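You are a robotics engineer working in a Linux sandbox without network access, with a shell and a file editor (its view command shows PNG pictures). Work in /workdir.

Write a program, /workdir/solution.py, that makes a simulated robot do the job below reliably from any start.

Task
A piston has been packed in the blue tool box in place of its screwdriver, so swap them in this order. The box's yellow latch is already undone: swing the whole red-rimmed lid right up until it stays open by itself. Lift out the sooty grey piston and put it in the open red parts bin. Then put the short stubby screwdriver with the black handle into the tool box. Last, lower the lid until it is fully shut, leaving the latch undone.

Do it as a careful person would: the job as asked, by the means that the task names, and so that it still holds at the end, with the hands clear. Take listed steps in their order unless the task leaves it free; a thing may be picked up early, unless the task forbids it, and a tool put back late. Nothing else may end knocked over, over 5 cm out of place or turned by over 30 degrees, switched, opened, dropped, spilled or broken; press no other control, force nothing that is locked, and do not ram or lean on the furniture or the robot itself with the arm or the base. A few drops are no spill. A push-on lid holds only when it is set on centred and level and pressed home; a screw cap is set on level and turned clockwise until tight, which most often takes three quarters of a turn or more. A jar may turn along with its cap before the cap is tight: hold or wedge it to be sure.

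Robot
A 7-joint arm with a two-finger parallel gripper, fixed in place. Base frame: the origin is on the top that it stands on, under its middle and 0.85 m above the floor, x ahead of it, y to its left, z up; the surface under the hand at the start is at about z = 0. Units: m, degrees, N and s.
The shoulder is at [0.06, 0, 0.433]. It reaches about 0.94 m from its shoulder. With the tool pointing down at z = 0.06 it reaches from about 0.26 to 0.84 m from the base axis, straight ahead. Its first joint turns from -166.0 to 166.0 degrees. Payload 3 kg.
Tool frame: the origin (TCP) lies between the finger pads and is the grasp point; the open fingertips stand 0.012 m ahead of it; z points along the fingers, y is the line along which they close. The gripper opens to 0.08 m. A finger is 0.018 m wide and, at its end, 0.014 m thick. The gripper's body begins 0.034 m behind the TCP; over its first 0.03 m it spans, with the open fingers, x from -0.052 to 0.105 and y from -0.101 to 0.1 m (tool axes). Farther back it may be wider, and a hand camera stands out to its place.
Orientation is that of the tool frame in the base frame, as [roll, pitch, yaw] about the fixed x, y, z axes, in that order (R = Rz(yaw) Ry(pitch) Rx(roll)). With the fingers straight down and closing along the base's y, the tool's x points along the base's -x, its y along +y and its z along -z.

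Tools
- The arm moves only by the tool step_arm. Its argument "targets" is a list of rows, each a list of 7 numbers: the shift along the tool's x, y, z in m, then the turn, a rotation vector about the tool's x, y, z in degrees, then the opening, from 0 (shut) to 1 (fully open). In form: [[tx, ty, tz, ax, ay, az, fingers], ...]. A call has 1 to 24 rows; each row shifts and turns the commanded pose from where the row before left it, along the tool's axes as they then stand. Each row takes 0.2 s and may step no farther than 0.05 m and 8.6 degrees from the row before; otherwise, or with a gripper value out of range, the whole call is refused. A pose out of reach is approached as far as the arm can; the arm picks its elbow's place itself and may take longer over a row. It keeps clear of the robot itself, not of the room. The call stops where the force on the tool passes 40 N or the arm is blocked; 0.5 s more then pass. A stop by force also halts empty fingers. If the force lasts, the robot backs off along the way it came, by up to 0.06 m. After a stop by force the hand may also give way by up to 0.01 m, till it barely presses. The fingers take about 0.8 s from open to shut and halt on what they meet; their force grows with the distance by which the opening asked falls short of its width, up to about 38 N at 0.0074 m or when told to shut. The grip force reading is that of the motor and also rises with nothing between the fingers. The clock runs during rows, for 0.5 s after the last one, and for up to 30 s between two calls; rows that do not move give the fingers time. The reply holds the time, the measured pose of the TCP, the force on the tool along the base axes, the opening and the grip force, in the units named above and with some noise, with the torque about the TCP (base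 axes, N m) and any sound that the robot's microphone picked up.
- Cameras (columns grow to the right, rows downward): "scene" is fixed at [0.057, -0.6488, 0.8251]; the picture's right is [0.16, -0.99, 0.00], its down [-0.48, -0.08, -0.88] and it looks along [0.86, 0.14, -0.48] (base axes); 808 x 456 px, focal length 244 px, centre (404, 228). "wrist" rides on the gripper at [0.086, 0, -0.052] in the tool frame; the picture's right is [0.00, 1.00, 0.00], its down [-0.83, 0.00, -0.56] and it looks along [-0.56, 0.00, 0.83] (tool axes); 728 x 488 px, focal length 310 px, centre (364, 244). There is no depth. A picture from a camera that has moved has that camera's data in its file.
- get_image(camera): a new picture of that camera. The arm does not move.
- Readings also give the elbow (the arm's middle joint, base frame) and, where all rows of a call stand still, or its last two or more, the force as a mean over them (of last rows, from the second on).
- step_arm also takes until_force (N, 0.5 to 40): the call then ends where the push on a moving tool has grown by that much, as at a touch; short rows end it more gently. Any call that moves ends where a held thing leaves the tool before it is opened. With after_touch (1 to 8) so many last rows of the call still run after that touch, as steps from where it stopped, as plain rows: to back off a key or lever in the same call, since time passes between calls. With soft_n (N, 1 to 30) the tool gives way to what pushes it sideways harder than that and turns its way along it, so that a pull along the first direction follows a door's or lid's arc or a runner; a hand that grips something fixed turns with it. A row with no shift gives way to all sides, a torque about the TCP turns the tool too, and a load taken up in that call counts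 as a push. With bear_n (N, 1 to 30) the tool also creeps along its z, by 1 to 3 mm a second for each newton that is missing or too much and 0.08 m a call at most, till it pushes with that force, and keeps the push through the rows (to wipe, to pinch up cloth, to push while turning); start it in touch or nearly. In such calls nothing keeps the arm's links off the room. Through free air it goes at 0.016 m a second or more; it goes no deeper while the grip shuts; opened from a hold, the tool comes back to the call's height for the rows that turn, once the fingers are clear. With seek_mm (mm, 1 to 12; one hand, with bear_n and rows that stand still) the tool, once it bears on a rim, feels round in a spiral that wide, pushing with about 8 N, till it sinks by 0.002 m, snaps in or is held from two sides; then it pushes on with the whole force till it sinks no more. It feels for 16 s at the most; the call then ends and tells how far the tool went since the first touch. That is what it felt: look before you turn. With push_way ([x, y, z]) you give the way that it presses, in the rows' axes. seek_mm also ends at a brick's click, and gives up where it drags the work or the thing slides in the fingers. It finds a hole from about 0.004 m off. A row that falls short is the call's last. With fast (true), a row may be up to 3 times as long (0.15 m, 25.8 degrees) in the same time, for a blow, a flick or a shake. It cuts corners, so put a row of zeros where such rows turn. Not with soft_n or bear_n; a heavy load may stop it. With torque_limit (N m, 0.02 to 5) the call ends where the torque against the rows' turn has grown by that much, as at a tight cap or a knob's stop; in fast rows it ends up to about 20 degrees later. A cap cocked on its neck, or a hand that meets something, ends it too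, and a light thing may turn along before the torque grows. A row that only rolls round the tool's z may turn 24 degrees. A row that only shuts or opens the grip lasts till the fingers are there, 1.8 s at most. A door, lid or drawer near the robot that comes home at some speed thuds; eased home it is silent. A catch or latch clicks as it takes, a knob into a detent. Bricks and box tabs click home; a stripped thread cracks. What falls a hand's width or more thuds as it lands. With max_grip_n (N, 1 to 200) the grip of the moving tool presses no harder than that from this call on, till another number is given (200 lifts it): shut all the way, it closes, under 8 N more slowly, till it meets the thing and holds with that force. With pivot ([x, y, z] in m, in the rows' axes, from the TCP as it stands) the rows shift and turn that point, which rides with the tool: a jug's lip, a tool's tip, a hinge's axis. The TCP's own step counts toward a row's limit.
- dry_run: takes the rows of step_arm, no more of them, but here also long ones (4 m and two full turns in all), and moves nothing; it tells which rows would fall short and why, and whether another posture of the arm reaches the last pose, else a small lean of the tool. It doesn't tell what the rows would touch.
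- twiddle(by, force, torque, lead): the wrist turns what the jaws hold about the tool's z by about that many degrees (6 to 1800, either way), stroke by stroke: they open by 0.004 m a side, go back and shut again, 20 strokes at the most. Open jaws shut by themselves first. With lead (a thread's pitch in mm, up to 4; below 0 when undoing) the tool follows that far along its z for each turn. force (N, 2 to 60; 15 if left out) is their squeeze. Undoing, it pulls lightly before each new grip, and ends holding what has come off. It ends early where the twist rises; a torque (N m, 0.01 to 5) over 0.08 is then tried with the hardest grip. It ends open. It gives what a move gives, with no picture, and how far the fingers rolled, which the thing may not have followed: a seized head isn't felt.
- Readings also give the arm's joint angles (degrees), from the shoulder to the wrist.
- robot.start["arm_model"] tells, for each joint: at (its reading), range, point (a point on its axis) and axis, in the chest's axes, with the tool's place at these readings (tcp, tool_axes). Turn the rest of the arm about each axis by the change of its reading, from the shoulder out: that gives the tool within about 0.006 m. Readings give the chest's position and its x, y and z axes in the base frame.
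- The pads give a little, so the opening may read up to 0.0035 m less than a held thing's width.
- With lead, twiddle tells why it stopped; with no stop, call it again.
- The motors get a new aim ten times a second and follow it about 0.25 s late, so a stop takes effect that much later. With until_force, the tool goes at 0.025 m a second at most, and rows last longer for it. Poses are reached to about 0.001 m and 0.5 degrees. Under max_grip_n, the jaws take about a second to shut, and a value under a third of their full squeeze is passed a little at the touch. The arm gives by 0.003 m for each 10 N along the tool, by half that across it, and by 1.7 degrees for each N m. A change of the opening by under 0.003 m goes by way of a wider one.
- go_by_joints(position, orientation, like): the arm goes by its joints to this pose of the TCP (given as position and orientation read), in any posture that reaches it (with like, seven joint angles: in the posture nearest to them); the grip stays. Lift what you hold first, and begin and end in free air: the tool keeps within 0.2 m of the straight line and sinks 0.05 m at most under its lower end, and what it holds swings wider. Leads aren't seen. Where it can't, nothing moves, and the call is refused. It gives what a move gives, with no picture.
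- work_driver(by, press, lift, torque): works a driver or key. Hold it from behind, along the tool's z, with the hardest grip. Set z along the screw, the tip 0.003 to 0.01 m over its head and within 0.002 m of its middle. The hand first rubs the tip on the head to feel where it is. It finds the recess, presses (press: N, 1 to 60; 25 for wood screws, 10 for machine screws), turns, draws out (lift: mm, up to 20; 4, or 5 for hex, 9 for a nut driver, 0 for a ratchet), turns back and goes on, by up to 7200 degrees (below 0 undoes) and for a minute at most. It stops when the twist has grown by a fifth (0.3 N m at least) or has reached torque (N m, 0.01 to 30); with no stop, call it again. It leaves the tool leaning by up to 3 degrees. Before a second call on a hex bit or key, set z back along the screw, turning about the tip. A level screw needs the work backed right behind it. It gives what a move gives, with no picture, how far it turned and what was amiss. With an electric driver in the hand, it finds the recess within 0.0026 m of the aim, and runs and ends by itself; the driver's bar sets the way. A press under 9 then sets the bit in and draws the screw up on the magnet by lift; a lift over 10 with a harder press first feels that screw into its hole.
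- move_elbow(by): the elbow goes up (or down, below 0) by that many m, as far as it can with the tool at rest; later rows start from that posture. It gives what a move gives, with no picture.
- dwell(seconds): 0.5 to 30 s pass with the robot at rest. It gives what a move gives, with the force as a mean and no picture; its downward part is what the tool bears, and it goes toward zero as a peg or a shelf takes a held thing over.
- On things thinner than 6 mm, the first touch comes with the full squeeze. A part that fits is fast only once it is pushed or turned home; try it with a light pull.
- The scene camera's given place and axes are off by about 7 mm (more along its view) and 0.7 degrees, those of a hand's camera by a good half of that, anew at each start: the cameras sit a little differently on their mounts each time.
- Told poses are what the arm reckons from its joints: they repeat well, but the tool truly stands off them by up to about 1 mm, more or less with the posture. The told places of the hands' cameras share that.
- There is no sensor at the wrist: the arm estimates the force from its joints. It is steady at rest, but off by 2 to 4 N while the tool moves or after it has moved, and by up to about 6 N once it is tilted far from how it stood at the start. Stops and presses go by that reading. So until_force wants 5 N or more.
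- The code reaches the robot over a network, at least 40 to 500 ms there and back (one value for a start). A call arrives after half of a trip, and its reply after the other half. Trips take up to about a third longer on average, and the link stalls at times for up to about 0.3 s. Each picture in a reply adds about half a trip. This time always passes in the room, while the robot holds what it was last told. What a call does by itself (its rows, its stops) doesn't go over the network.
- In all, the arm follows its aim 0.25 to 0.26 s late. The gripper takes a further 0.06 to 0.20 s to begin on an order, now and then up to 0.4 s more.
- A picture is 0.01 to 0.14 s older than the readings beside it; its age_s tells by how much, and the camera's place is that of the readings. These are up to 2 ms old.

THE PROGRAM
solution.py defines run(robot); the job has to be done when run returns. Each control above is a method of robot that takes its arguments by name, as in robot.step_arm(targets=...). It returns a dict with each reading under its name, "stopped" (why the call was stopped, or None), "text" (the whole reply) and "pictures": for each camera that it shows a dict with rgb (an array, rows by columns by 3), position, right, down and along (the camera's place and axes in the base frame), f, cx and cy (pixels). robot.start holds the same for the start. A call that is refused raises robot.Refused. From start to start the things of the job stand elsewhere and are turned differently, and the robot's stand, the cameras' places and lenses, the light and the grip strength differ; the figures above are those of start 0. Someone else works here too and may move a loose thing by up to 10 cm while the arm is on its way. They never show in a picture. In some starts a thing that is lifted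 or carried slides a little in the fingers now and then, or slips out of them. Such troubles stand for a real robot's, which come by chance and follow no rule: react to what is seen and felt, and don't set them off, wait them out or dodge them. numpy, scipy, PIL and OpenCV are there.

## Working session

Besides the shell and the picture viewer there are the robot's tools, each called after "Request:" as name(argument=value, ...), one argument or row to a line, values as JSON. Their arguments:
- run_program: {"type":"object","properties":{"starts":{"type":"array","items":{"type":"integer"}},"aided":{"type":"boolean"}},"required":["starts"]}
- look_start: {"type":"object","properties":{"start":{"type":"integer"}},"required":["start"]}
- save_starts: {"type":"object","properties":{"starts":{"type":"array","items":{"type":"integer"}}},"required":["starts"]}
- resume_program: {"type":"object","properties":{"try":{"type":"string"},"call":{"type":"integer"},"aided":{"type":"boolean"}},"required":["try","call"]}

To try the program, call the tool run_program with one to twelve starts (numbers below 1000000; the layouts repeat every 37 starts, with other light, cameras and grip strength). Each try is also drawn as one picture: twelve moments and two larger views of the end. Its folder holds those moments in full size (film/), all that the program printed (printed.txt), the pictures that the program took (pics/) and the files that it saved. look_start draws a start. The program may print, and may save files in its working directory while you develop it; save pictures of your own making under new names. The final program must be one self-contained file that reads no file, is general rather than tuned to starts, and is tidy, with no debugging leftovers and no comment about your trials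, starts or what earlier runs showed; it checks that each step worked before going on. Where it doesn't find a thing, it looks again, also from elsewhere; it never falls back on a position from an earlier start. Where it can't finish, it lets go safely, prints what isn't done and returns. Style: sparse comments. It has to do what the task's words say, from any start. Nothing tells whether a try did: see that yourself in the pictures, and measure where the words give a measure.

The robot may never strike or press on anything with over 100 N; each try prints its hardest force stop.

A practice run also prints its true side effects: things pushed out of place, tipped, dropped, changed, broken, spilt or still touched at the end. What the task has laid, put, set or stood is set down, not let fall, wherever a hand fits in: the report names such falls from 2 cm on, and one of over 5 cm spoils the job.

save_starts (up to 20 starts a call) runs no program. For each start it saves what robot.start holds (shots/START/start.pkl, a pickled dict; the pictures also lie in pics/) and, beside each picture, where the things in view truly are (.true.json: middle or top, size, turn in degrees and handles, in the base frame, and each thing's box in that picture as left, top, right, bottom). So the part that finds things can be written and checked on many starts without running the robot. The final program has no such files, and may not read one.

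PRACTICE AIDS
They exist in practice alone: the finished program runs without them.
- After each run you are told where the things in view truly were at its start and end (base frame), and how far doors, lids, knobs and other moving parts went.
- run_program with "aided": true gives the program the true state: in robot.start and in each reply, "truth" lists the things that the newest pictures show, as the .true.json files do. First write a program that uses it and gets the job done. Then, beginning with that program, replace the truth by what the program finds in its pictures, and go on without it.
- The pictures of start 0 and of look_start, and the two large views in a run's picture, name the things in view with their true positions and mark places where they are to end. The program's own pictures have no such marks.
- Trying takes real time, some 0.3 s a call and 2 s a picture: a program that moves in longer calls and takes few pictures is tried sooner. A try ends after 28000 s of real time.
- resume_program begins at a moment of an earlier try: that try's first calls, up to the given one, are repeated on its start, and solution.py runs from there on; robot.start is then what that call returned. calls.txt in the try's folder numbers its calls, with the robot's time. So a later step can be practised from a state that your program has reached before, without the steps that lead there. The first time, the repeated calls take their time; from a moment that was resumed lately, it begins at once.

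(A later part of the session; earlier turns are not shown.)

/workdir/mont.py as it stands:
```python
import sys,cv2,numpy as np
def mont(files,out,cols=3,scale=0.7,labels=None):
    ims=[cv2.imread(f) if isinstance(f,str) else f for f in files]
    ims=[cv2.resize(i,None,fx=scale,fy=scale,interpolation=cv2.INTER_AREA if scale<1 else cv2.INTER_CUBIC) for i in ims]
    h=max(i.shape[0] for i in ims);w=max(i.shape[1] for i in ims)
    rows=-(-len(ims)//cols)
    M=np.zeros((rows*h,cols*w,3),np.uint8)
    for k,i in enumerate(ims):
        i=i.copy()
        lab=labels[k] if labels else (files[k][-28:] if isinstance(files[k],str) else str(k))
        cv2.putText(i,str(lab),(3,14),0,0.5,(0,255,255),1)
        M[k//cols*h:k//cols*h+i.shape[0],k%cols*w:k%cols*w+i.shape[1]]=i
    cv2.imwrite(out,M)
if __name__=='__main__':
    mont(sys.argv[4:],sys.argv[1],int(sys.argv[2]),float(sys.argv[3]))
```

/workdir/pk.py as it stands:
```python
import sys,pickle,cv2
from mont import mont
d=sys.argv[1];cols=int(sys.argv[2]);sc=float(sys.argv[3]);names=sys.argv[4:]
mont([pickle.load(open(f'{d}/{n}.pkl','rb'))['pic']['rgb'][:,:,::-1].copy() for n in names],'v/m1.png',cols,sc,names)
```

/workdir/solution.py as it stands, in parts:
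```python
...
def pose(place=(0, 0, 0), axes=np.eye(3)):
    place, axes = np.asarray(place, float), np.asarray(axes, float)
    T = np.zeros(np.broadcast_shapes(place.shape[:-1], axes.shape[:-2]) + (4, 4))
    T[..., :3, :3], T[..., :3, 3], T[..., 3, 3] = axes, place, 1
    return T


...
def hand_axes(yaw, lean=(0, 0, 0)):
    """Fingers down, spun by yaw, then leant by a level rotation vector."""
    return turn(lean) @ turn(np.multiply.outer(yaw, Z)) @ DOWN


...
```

Request:
run_program(
  starts=[37,39,67],
  aided=true,
)

```text
start 37: the program ran to its end; ended at 48 s after 27 calls; force stops 0; side effects: none; picture: runs/007_start37/film.png
truly, at the start (base frame, m): tool box lid middle [0.45, 0.004, 0.096], turned to -0.0 degrees (shut 0.0, open 100.0); parts bin top [0.749, 0.263, 0.004], turned -87.0 degrees; stubby screwdriver middle [0.865, 0.122, 0.017], turned 158.0 degrees; lid middle [0.49, 0.51, 0.216], turned 10.0 degrees; measuring jug middle [0.37, 0.3, 0.073], turned 20.0 degrees; clear organiser cover middle [0.451, 0.004, 0.118], turned to -0.0 degrees (shut 0.0, open 85.0); motor oil bottle middle [0.49, 0.51, 0.112], turned 10.0 degrees; lid middle [0.78, 0.41, 0.236], turned 10.0 degrees; new air filter middle [0.35, 0.15, 0.027], turned 4.0 degrees; open grease tin middle [0.49, 0.16, 0.018], turned 0.0 degrees; degreaser bottle middle [0.17, 0.3, 0.112], turned 20.0 degrees; bottom right small-parts cabinet drawer middle [0.095, 0.545, 0.449], slid to 0.0 (shut 0.0, open 0.125); third right small-parts cabinet drawer middle [0.095, 0.545, 0.522], slid to 0.0 (shut 0.0, open 0.125)
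truly, at the end (base frame, m): tool box lid middle [0.45, 0.005, 0.096], turned to -0.0 degrees (shut 0.0, open 100.0); stubby screwdriver middle [0.865, 0.122, 0.017], turned 158.0 degrees; yellow latch middle [0.429, -0.092, 0.102], turned to 79.2 degrees (shut 0.0, open 80.0); left red clip middle [0.474, -0.065, 0.104], turned to -0.0 degrees (shut 0.0, open 80.0); right red clip middle [0.524, -0.064, 0.104], turned to -0.0 degrees (shut 0.0, open 80.0); clear organiser cover middle [0.451, 0.005, 0.118], turned to -0.0 degrees (shut 0.0, open 85.0); blue tool box middle [0.45, 0.001, 0.044], turned 0.0 degrees; new air filter middle [0.35, 0.15, 0.027], turned 4.0 degrees; open grease tin middle [0.49, 0.16, 0.018], turned 0.0 degrees; new spark plug middle [0.18, 0.16, 0.044], turned 0.0 degrees; spark plug stand middle [0.18, 0.16, 0.011], turned 0.0 degrees; measuring jug middle [0.37, 0.3, 0.073], turned 20.0 degrees
truly, parts that move: tool box lid turns from 0 (shut) to 100 (open) degrees: -0 at the start, -0 to 100 on the way, -0 at the end; clear organiser cover turns from 0 (shut) to 85 (open) degrees: -0 at the start, -0 to 0.4 on the way, -0 at the end; bottom right small-parts cabinet drawer slides from 0 (shut) to 125 (open) mm: 0 at the start, 0 to 0 on the way, 0 at the end; third right small-parts cabinet drawer slides from 0 (shut) to 125 (open) mm: 0 at the start, 0 to 0 on the way, 0 at the end; left red clip turns from 0 (shut) to 80 (open) degrees: -0 at the start, -0 to -0 on the way, -0 at the end; right red clip turns from 0 (shut) to 80 (open) degrees: -0 at the start, -0 to -0 on the way, -0 at the end; yellow latch turns from 0 (shut) to 80 (open) degrees: 79.8 at the start, 79.2 to 79.8 on the way, 79.2 at the end; kitchen scale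 tare button slides from 0 (shut) to 2 (open) mm: -0 at the start, -0 to -0 on the way, -0 at the end

start 39: the program ran to its end; ended at 48 s after 27 calls; force stops 0; side effects: none; picture: runs/007_start39/film.png
truly, at the start (base frame, m): tool box lid middle [0.6, 0.004, 0.096], turned to -0.0 degrees (shut 0.0, open 100.0); stubby screwdriver middle [0.798, 0.079, 0.017], turned 139.0 degrees; degreaser bottle trigger middle [0.291, 0.29, 0.18], turned to -0.0 degrees (shut 0.0, open 20.0); degreaser bottle middle [0.32, 0.3, 0.112], turned 20.0 degrees; new spark plug middle [0.33, 0.16, 0.044], turned 0.0 degrees; bottom right small-parts cabinet drawer middle [0.246, 0.545, 0.449], slid to 0.0 (shut 0.0, open 0.125); measuring jug middle [0.52, 0.3, 0.073], turned 20.0 degrees; spark plug stand middle [0.33, 0.16, 0.011], turned 0.0 degrees; brass jet block middle [0.23, 0.22, 0.009], turned 20.0 degrees; new air filter middle [0.5, 0.15, 0.027], turned 4.0 degrees; kitchen scale tare button middle [0.455, 0.404, 0.019], slid to -0.0 (shut 0.0, open 0.002); ultrasonic bath power button middle [0.175, 0.362, 0.026], slid to -0.0 (shut 0.0, open 0.002); sponge middle [0.15, 0.16, 0.016]; second right small-parts cabinet drawer middle [0.246, 0.545, 0.595], slid to 0.0 (shut 0.0, open 0.125); spare sprocket middle [0.15, 0.27, 0.003], turned 0.0 degrees; clear organiser cover middle [0.601, 0.004, 0.118], turned to -0.0 degrees (shut 0.0, open 85.0)
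truly, at the end (base frame, m): tool box lid middle [0.599, 0.007, 0.096], turned to -0.0 degrees (shut 0.0, open 100.0); stubby screwdriver middle [0.798, 0.079, 0.017], turned 139.0 degrees; yellow latch middle [0.579, -0.09, 0.102], turned to 79.2 degrees (shut 0.0, open 80.0); left red clip middle [0.624, -0.063, 0.104], turned to 0.0 degrees (shut 0.0, open 80.0); right red clip middle [0.674, -0.062, 0.104], turned to 0.0 degrees (shut 0.0, open 80.0); clear organiser cover middle [0.6, 0.006, 0.118], turned to -0.0 degrees (shut 0.0, open 85.0); blue tool box middle [0.599, 0.003, 0.044], turned 0.0 degrees; new air filter middle [0.5, 0.15, 0.027], turned 4.0 degrees; open grease tin middle [0.64, 0.16, 0.018], turned 0.0 degrees; new spark plug middle [0.33, 0.16, 0.044], turned 0.0 degrees; spark plug stand middle [0.33, 0.16, 0.011], turned 0.0 degrees; measuring jug middle [0.52, 0.3, 0.073], turned 20.0 degrees
truly, parts that move: tool box lid turns from 0 (shut) to 100 (open) degrees: -0 at the start, -0 to 100 on the way, -0 at the end; degreaser bottle trigger turns from 0 (shut) to 20 (open) degrees: -0 at the start, -0 to -0 on the way, -0 at the end; bottom right small-parts cabinet drawer slides from 0 (shut) to 125 (open) mm: 0 at the start, 0 to 0 on the way, 0 at the end; kitchen scale tare button slides from 0 (shut) to 2 (open) mm: -0 at the start, -0 to -0 on the way, -0 at the end; ultrasonic bath power button slides from 0 (shut) to 2 (open) mm: -0 at the start, -0 to -0 on the way, -0 at the end; second right small-parts cabinet drawer slides from 0 (shut) to 125 (open) mm: 0 at the start, 0 to 0 on the way, 0 at the end; clear organiser cover turns from 0 (shut) to 85 (open) degrees: -0 at the start, -0 to 0.4 on the way, -0 at the end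; left red clip turns from 0 (shut) to 80 (open) degrees: -0 at the start, -0 to -0 on the way, 0 at the end

start 67: the program ran to its end; ended at 51 s after 27 calls; force stops 0; side effects: none; picture: runs/007_start67/film.png
truly, at the start (base frame, m): tool box lid middle [0.392, -0.386, 0.096], turned to -0.0 degrees (shut 0.0, open 100.0); stubby screwdriver middle [0.61, -0.677, 0.017], turned 23.0 degrees; yellow latch middle [0.309, -0.44, 0.102], turned to 79.8 degrees (shut 0.0, open 80.0); left red clip middle [0.36, -0.452, 0.104], turned to -0.0 degrees (shut 0.0, open 80.0); right red clip middle [0.395, -0.488, 0.104], turned to -0.0 degrees (shut 0.0, open 80.0); clear organiser cover middle [0.393, -0.387, 0.118], turned to -0.0 degrees (shut 0.0, open 85.0)
truly, at the end (base frame, m): tool box lid middle [0.392, -0.385, 0.096], turned to -0.0 degrees (shut 0.0, open 100.0); yellow latch middle [0.31, -0.439, 0.102], turned to 80.0 degrees (shut 0.0, open 80.0); left red clip middle [0.361, -0.451, 0.104], turned to -0.0 degrees (shut 0.0, open 80.0); right red clip middle [0.396, -0.487, 0.104], turned to -0.0 degrees (shut 0.0, open 80.0); clear organiser cover middle [0.393, -0.386, 0.118], turned to -0.0 degrees (shut 0.0, open 85.0); blue tool box middle [0.39, -0.388, 0.044], turned -45.0 degrees; new air filter middle [0.424, -0.212, 0.027], turned -41.0 degrees; open grease tin middle [0.53, -0.304, 0.018], turned -45.0 degrees; new spark plug middle [0.311, -0.085, 0.044], turned -45.0 degrees; spark plug stand middle [0.311, -0.085, 0.011], turned -45.0 degrees; measuring jug middle [0.545, -0.12, 0.073], turned -25.0 degrees
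truly, parts that move: tool box lid turns from 0 (shut) to 100 (open) degrees: -0 at the start, -0 to 100 on the way, -0 at the end; yellow latch turns from 0 (shut) to 80 (open) degrees: 79.8 at the start, 79.6 to 80 on the way, 80 at the end; left red clip turns from 0 (shut) to 80 (open) degrees: -0 at the start, -0 to -0 on the way, -0 at the end; right red clip turns from 0 (shut) to 80 (open) degrees: -0 at the start, -0 to -0 on the way, -0 at the end; clear organiser cover turns from 0 (shut) to 85 (open) degrees: -0 at the start, -0 to 0.4 on the way, -0 at the end; degreaser bottle trigger turns from 0 (shut) to 20 (open) degrees: -0 at the start, -0 to -0 on the way, -0 at the end
```

```bash
cd /workdir; cut -c1-220 runs/007_start39/log.txt | head -16; python pk.py runs/007_start39 3 0.8 v1 v2 v3 v4 v5 v7; python - <<'E'
import pickle,glob
for d in sorted(glob.glob('runs/007*')):
    for v in ('v2','v5'): print([t for t in pickle.load(open(f'{d}/{v}.pkl','rb'))['truth'] if t['name']==('sooty piston' if v=='v5' else 'parts bin')])
E
```

```text
v1 2.8 [-0.0006 -0.0006 -0.0005] [ 17.3  18.7 -19.3 102.7   5.   84.9  -4.1] [ -0.  18.   0. 103.   0.  84.   0.]
v2 4.7 [-0.0006  0.0001  0.0003] [ 20.2  27.4 -15.5  96.    8.8  70.1   1.7] [ 7. 26. -0. 96.  2. 69.  6.]
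v3 8.6 [-0.0003 -0.0001 -0.0004] [  7.7  31.5  -8.2  91.2  -8.9  58.1 -84.5] [  1.  31.  -0.  91. -14.  59. -82.]
v4 12.0 [-0.0002 -0.0001 -0.0001] [ -1.2  12.2  -1.2 132.8 -20.   36.2 -76. ] [ -2.  12.  -0. 133. -21.  36. -76.]
True [ 25.3  24.3   0.2 115.5 -46.   73.7 -37.2] [-1.8 -0.5 -6.2] 0.05
v5 29.2 [ 0.0002 -0.0007  0.0007] [  7.3  10.1  -2.8 126.6 -26.5  48.  -66.8] [  5.  10.   0. 126. -27.  48. -66.]
v6 31.1 [0.0004 0.0007 0.0007] [ -2.   26.4   1.5 128.1 -13.2  25.9 -78.8] [ -0.  26.   0. 128. -12.  26. -80.]
v7 34.9 [ 0.0002 -0.0003  0.0013] [ 26.7  25.3   4.3 109.5 -44.7  82.3 -37.1] [ 31.  25.   0. 110. -43.  81. -38.]
True [ -41.4   44.7   19.5  112.6   36.7   53.2 -144.8] [ 0.1 -1.5  0.2] 0.05 clock: 45.1
position: [0.5788, -0.0994, 0.1033]
orientation: [-179.8, 47.6, -89.7]
wrist_force: [0.1, -1.5, 0.2]
wrist_torque: [0.1, 0.05, 0.15]
grip_width: 0.05
grip_force: 10.6
joint angles: [-41.4, 44.7, 19.5, 112.6, 36.7, 53.2, -144.8]
[{'name': 'parts bin', 'top': [0.749, 0.263, 0.004], 'size': [0.136, 0.221], 'yaw': -87.0}, {'name': 'parts bin', 'centre': [0.749, 0.263, 0.063], 'size': [0.15, 0.235, 0.125], 'yaw': -87.0, 'tilt': 0, 'foot_top_z': [0.0, 0.125], 'handles': [[0.635, 0.257, 0.065]]}]
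[{'name': 'sooty piston', 'centre': [0.449, -0.007, 0.028], 'size': [0.04, 0.04, 0.047], 'yaw': 0.0, 'tilt': 0, 'foot_top_z': [0.004, 0.051]}]
[{'name': 'parts bin', 'top': [0.77, 0.27, 0.004], 'size': [0.136, 0.221], 'yaw': 0.0}, {'name': 'parts bin', 'centre': [0.77, 0.27, 0.063], 'size': [0.15, 0.235, 0.125], 'yaw': 0.0, 'tilt': 0, 'foot_top_z': [0.0, 0.125], 'handles': [[0.77, 0.156, 0.065]]}]
[{'name': 'sooty piston', 'centre': [0.6, -0.005, 0.028], 'size': [0.04, 0.04, 0.047], 'yaw': 0.0, 'tilt': 0, 'foot_top_z': [0.004, 0.051]}]
[{'name': 'parts bin', 'top': [0.731, -0.421, 0.004], 'size': [0.136, 0.221], 'yaw': -149.0}, {'name': 'parts bin', 'centre': [0.731, -0.421, 0.063], 'size': [0.15, 0.235, 0.125], 'yaw': -149.0, 'tilt': 0, 'foot_top_z': [0.0, 0.125], 'handles': [[0.673, -0.323, 0.065]]}]
[{'name': 'sooty piston', 'centre': [0.384, -0.393, 0.028], 'size': [0.04, 0.04, 0.047], 'yaw': -45.0, 'tilt': 0, 'foot_top_z': [0.004, 0.051]}]
```

View /workdir/v/m1.png

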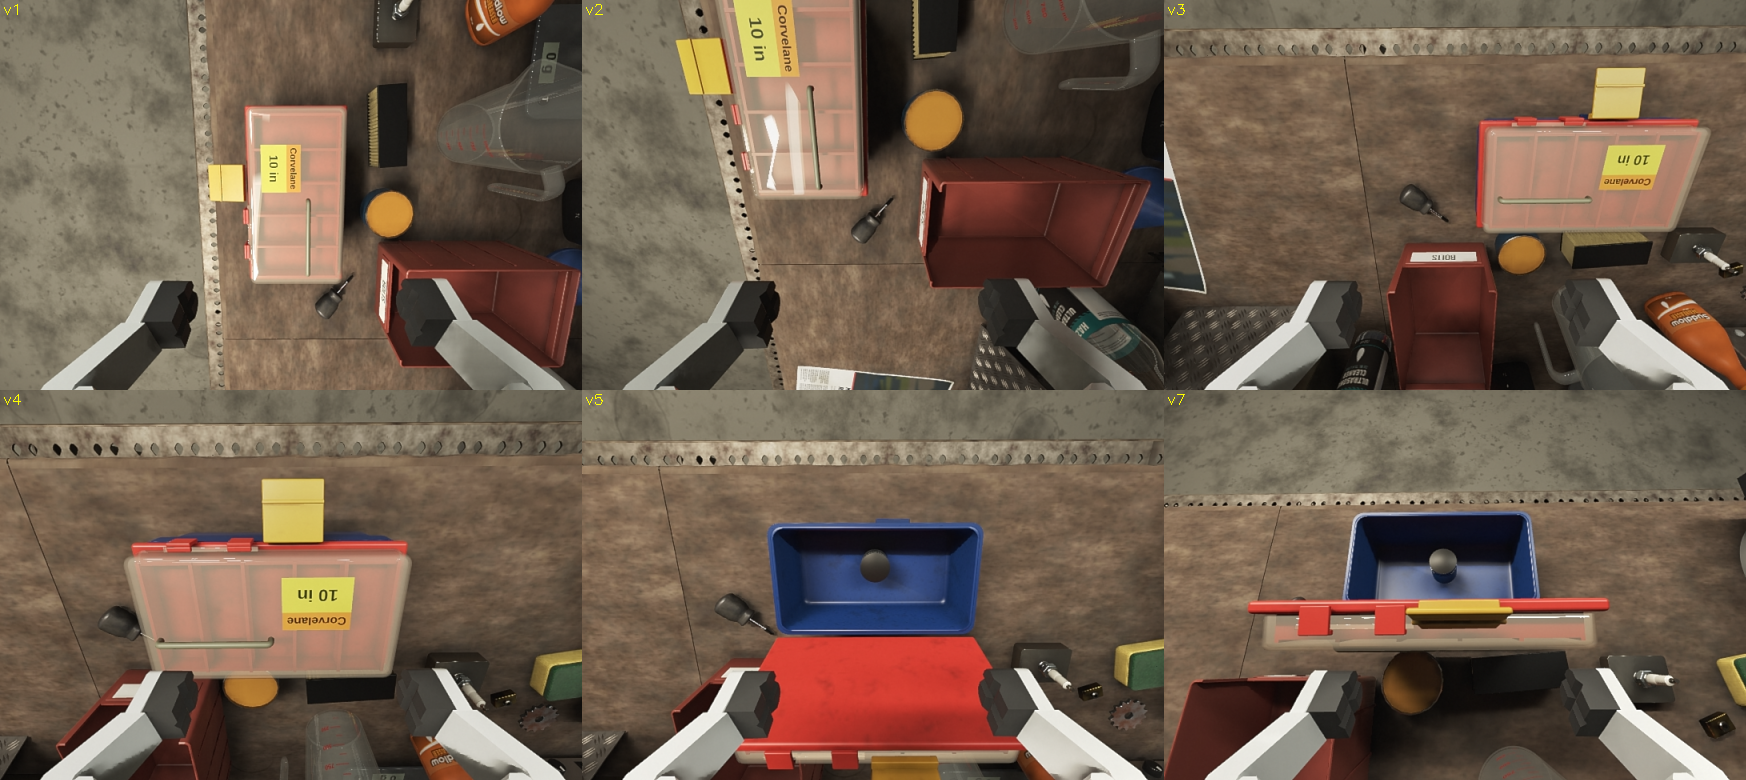

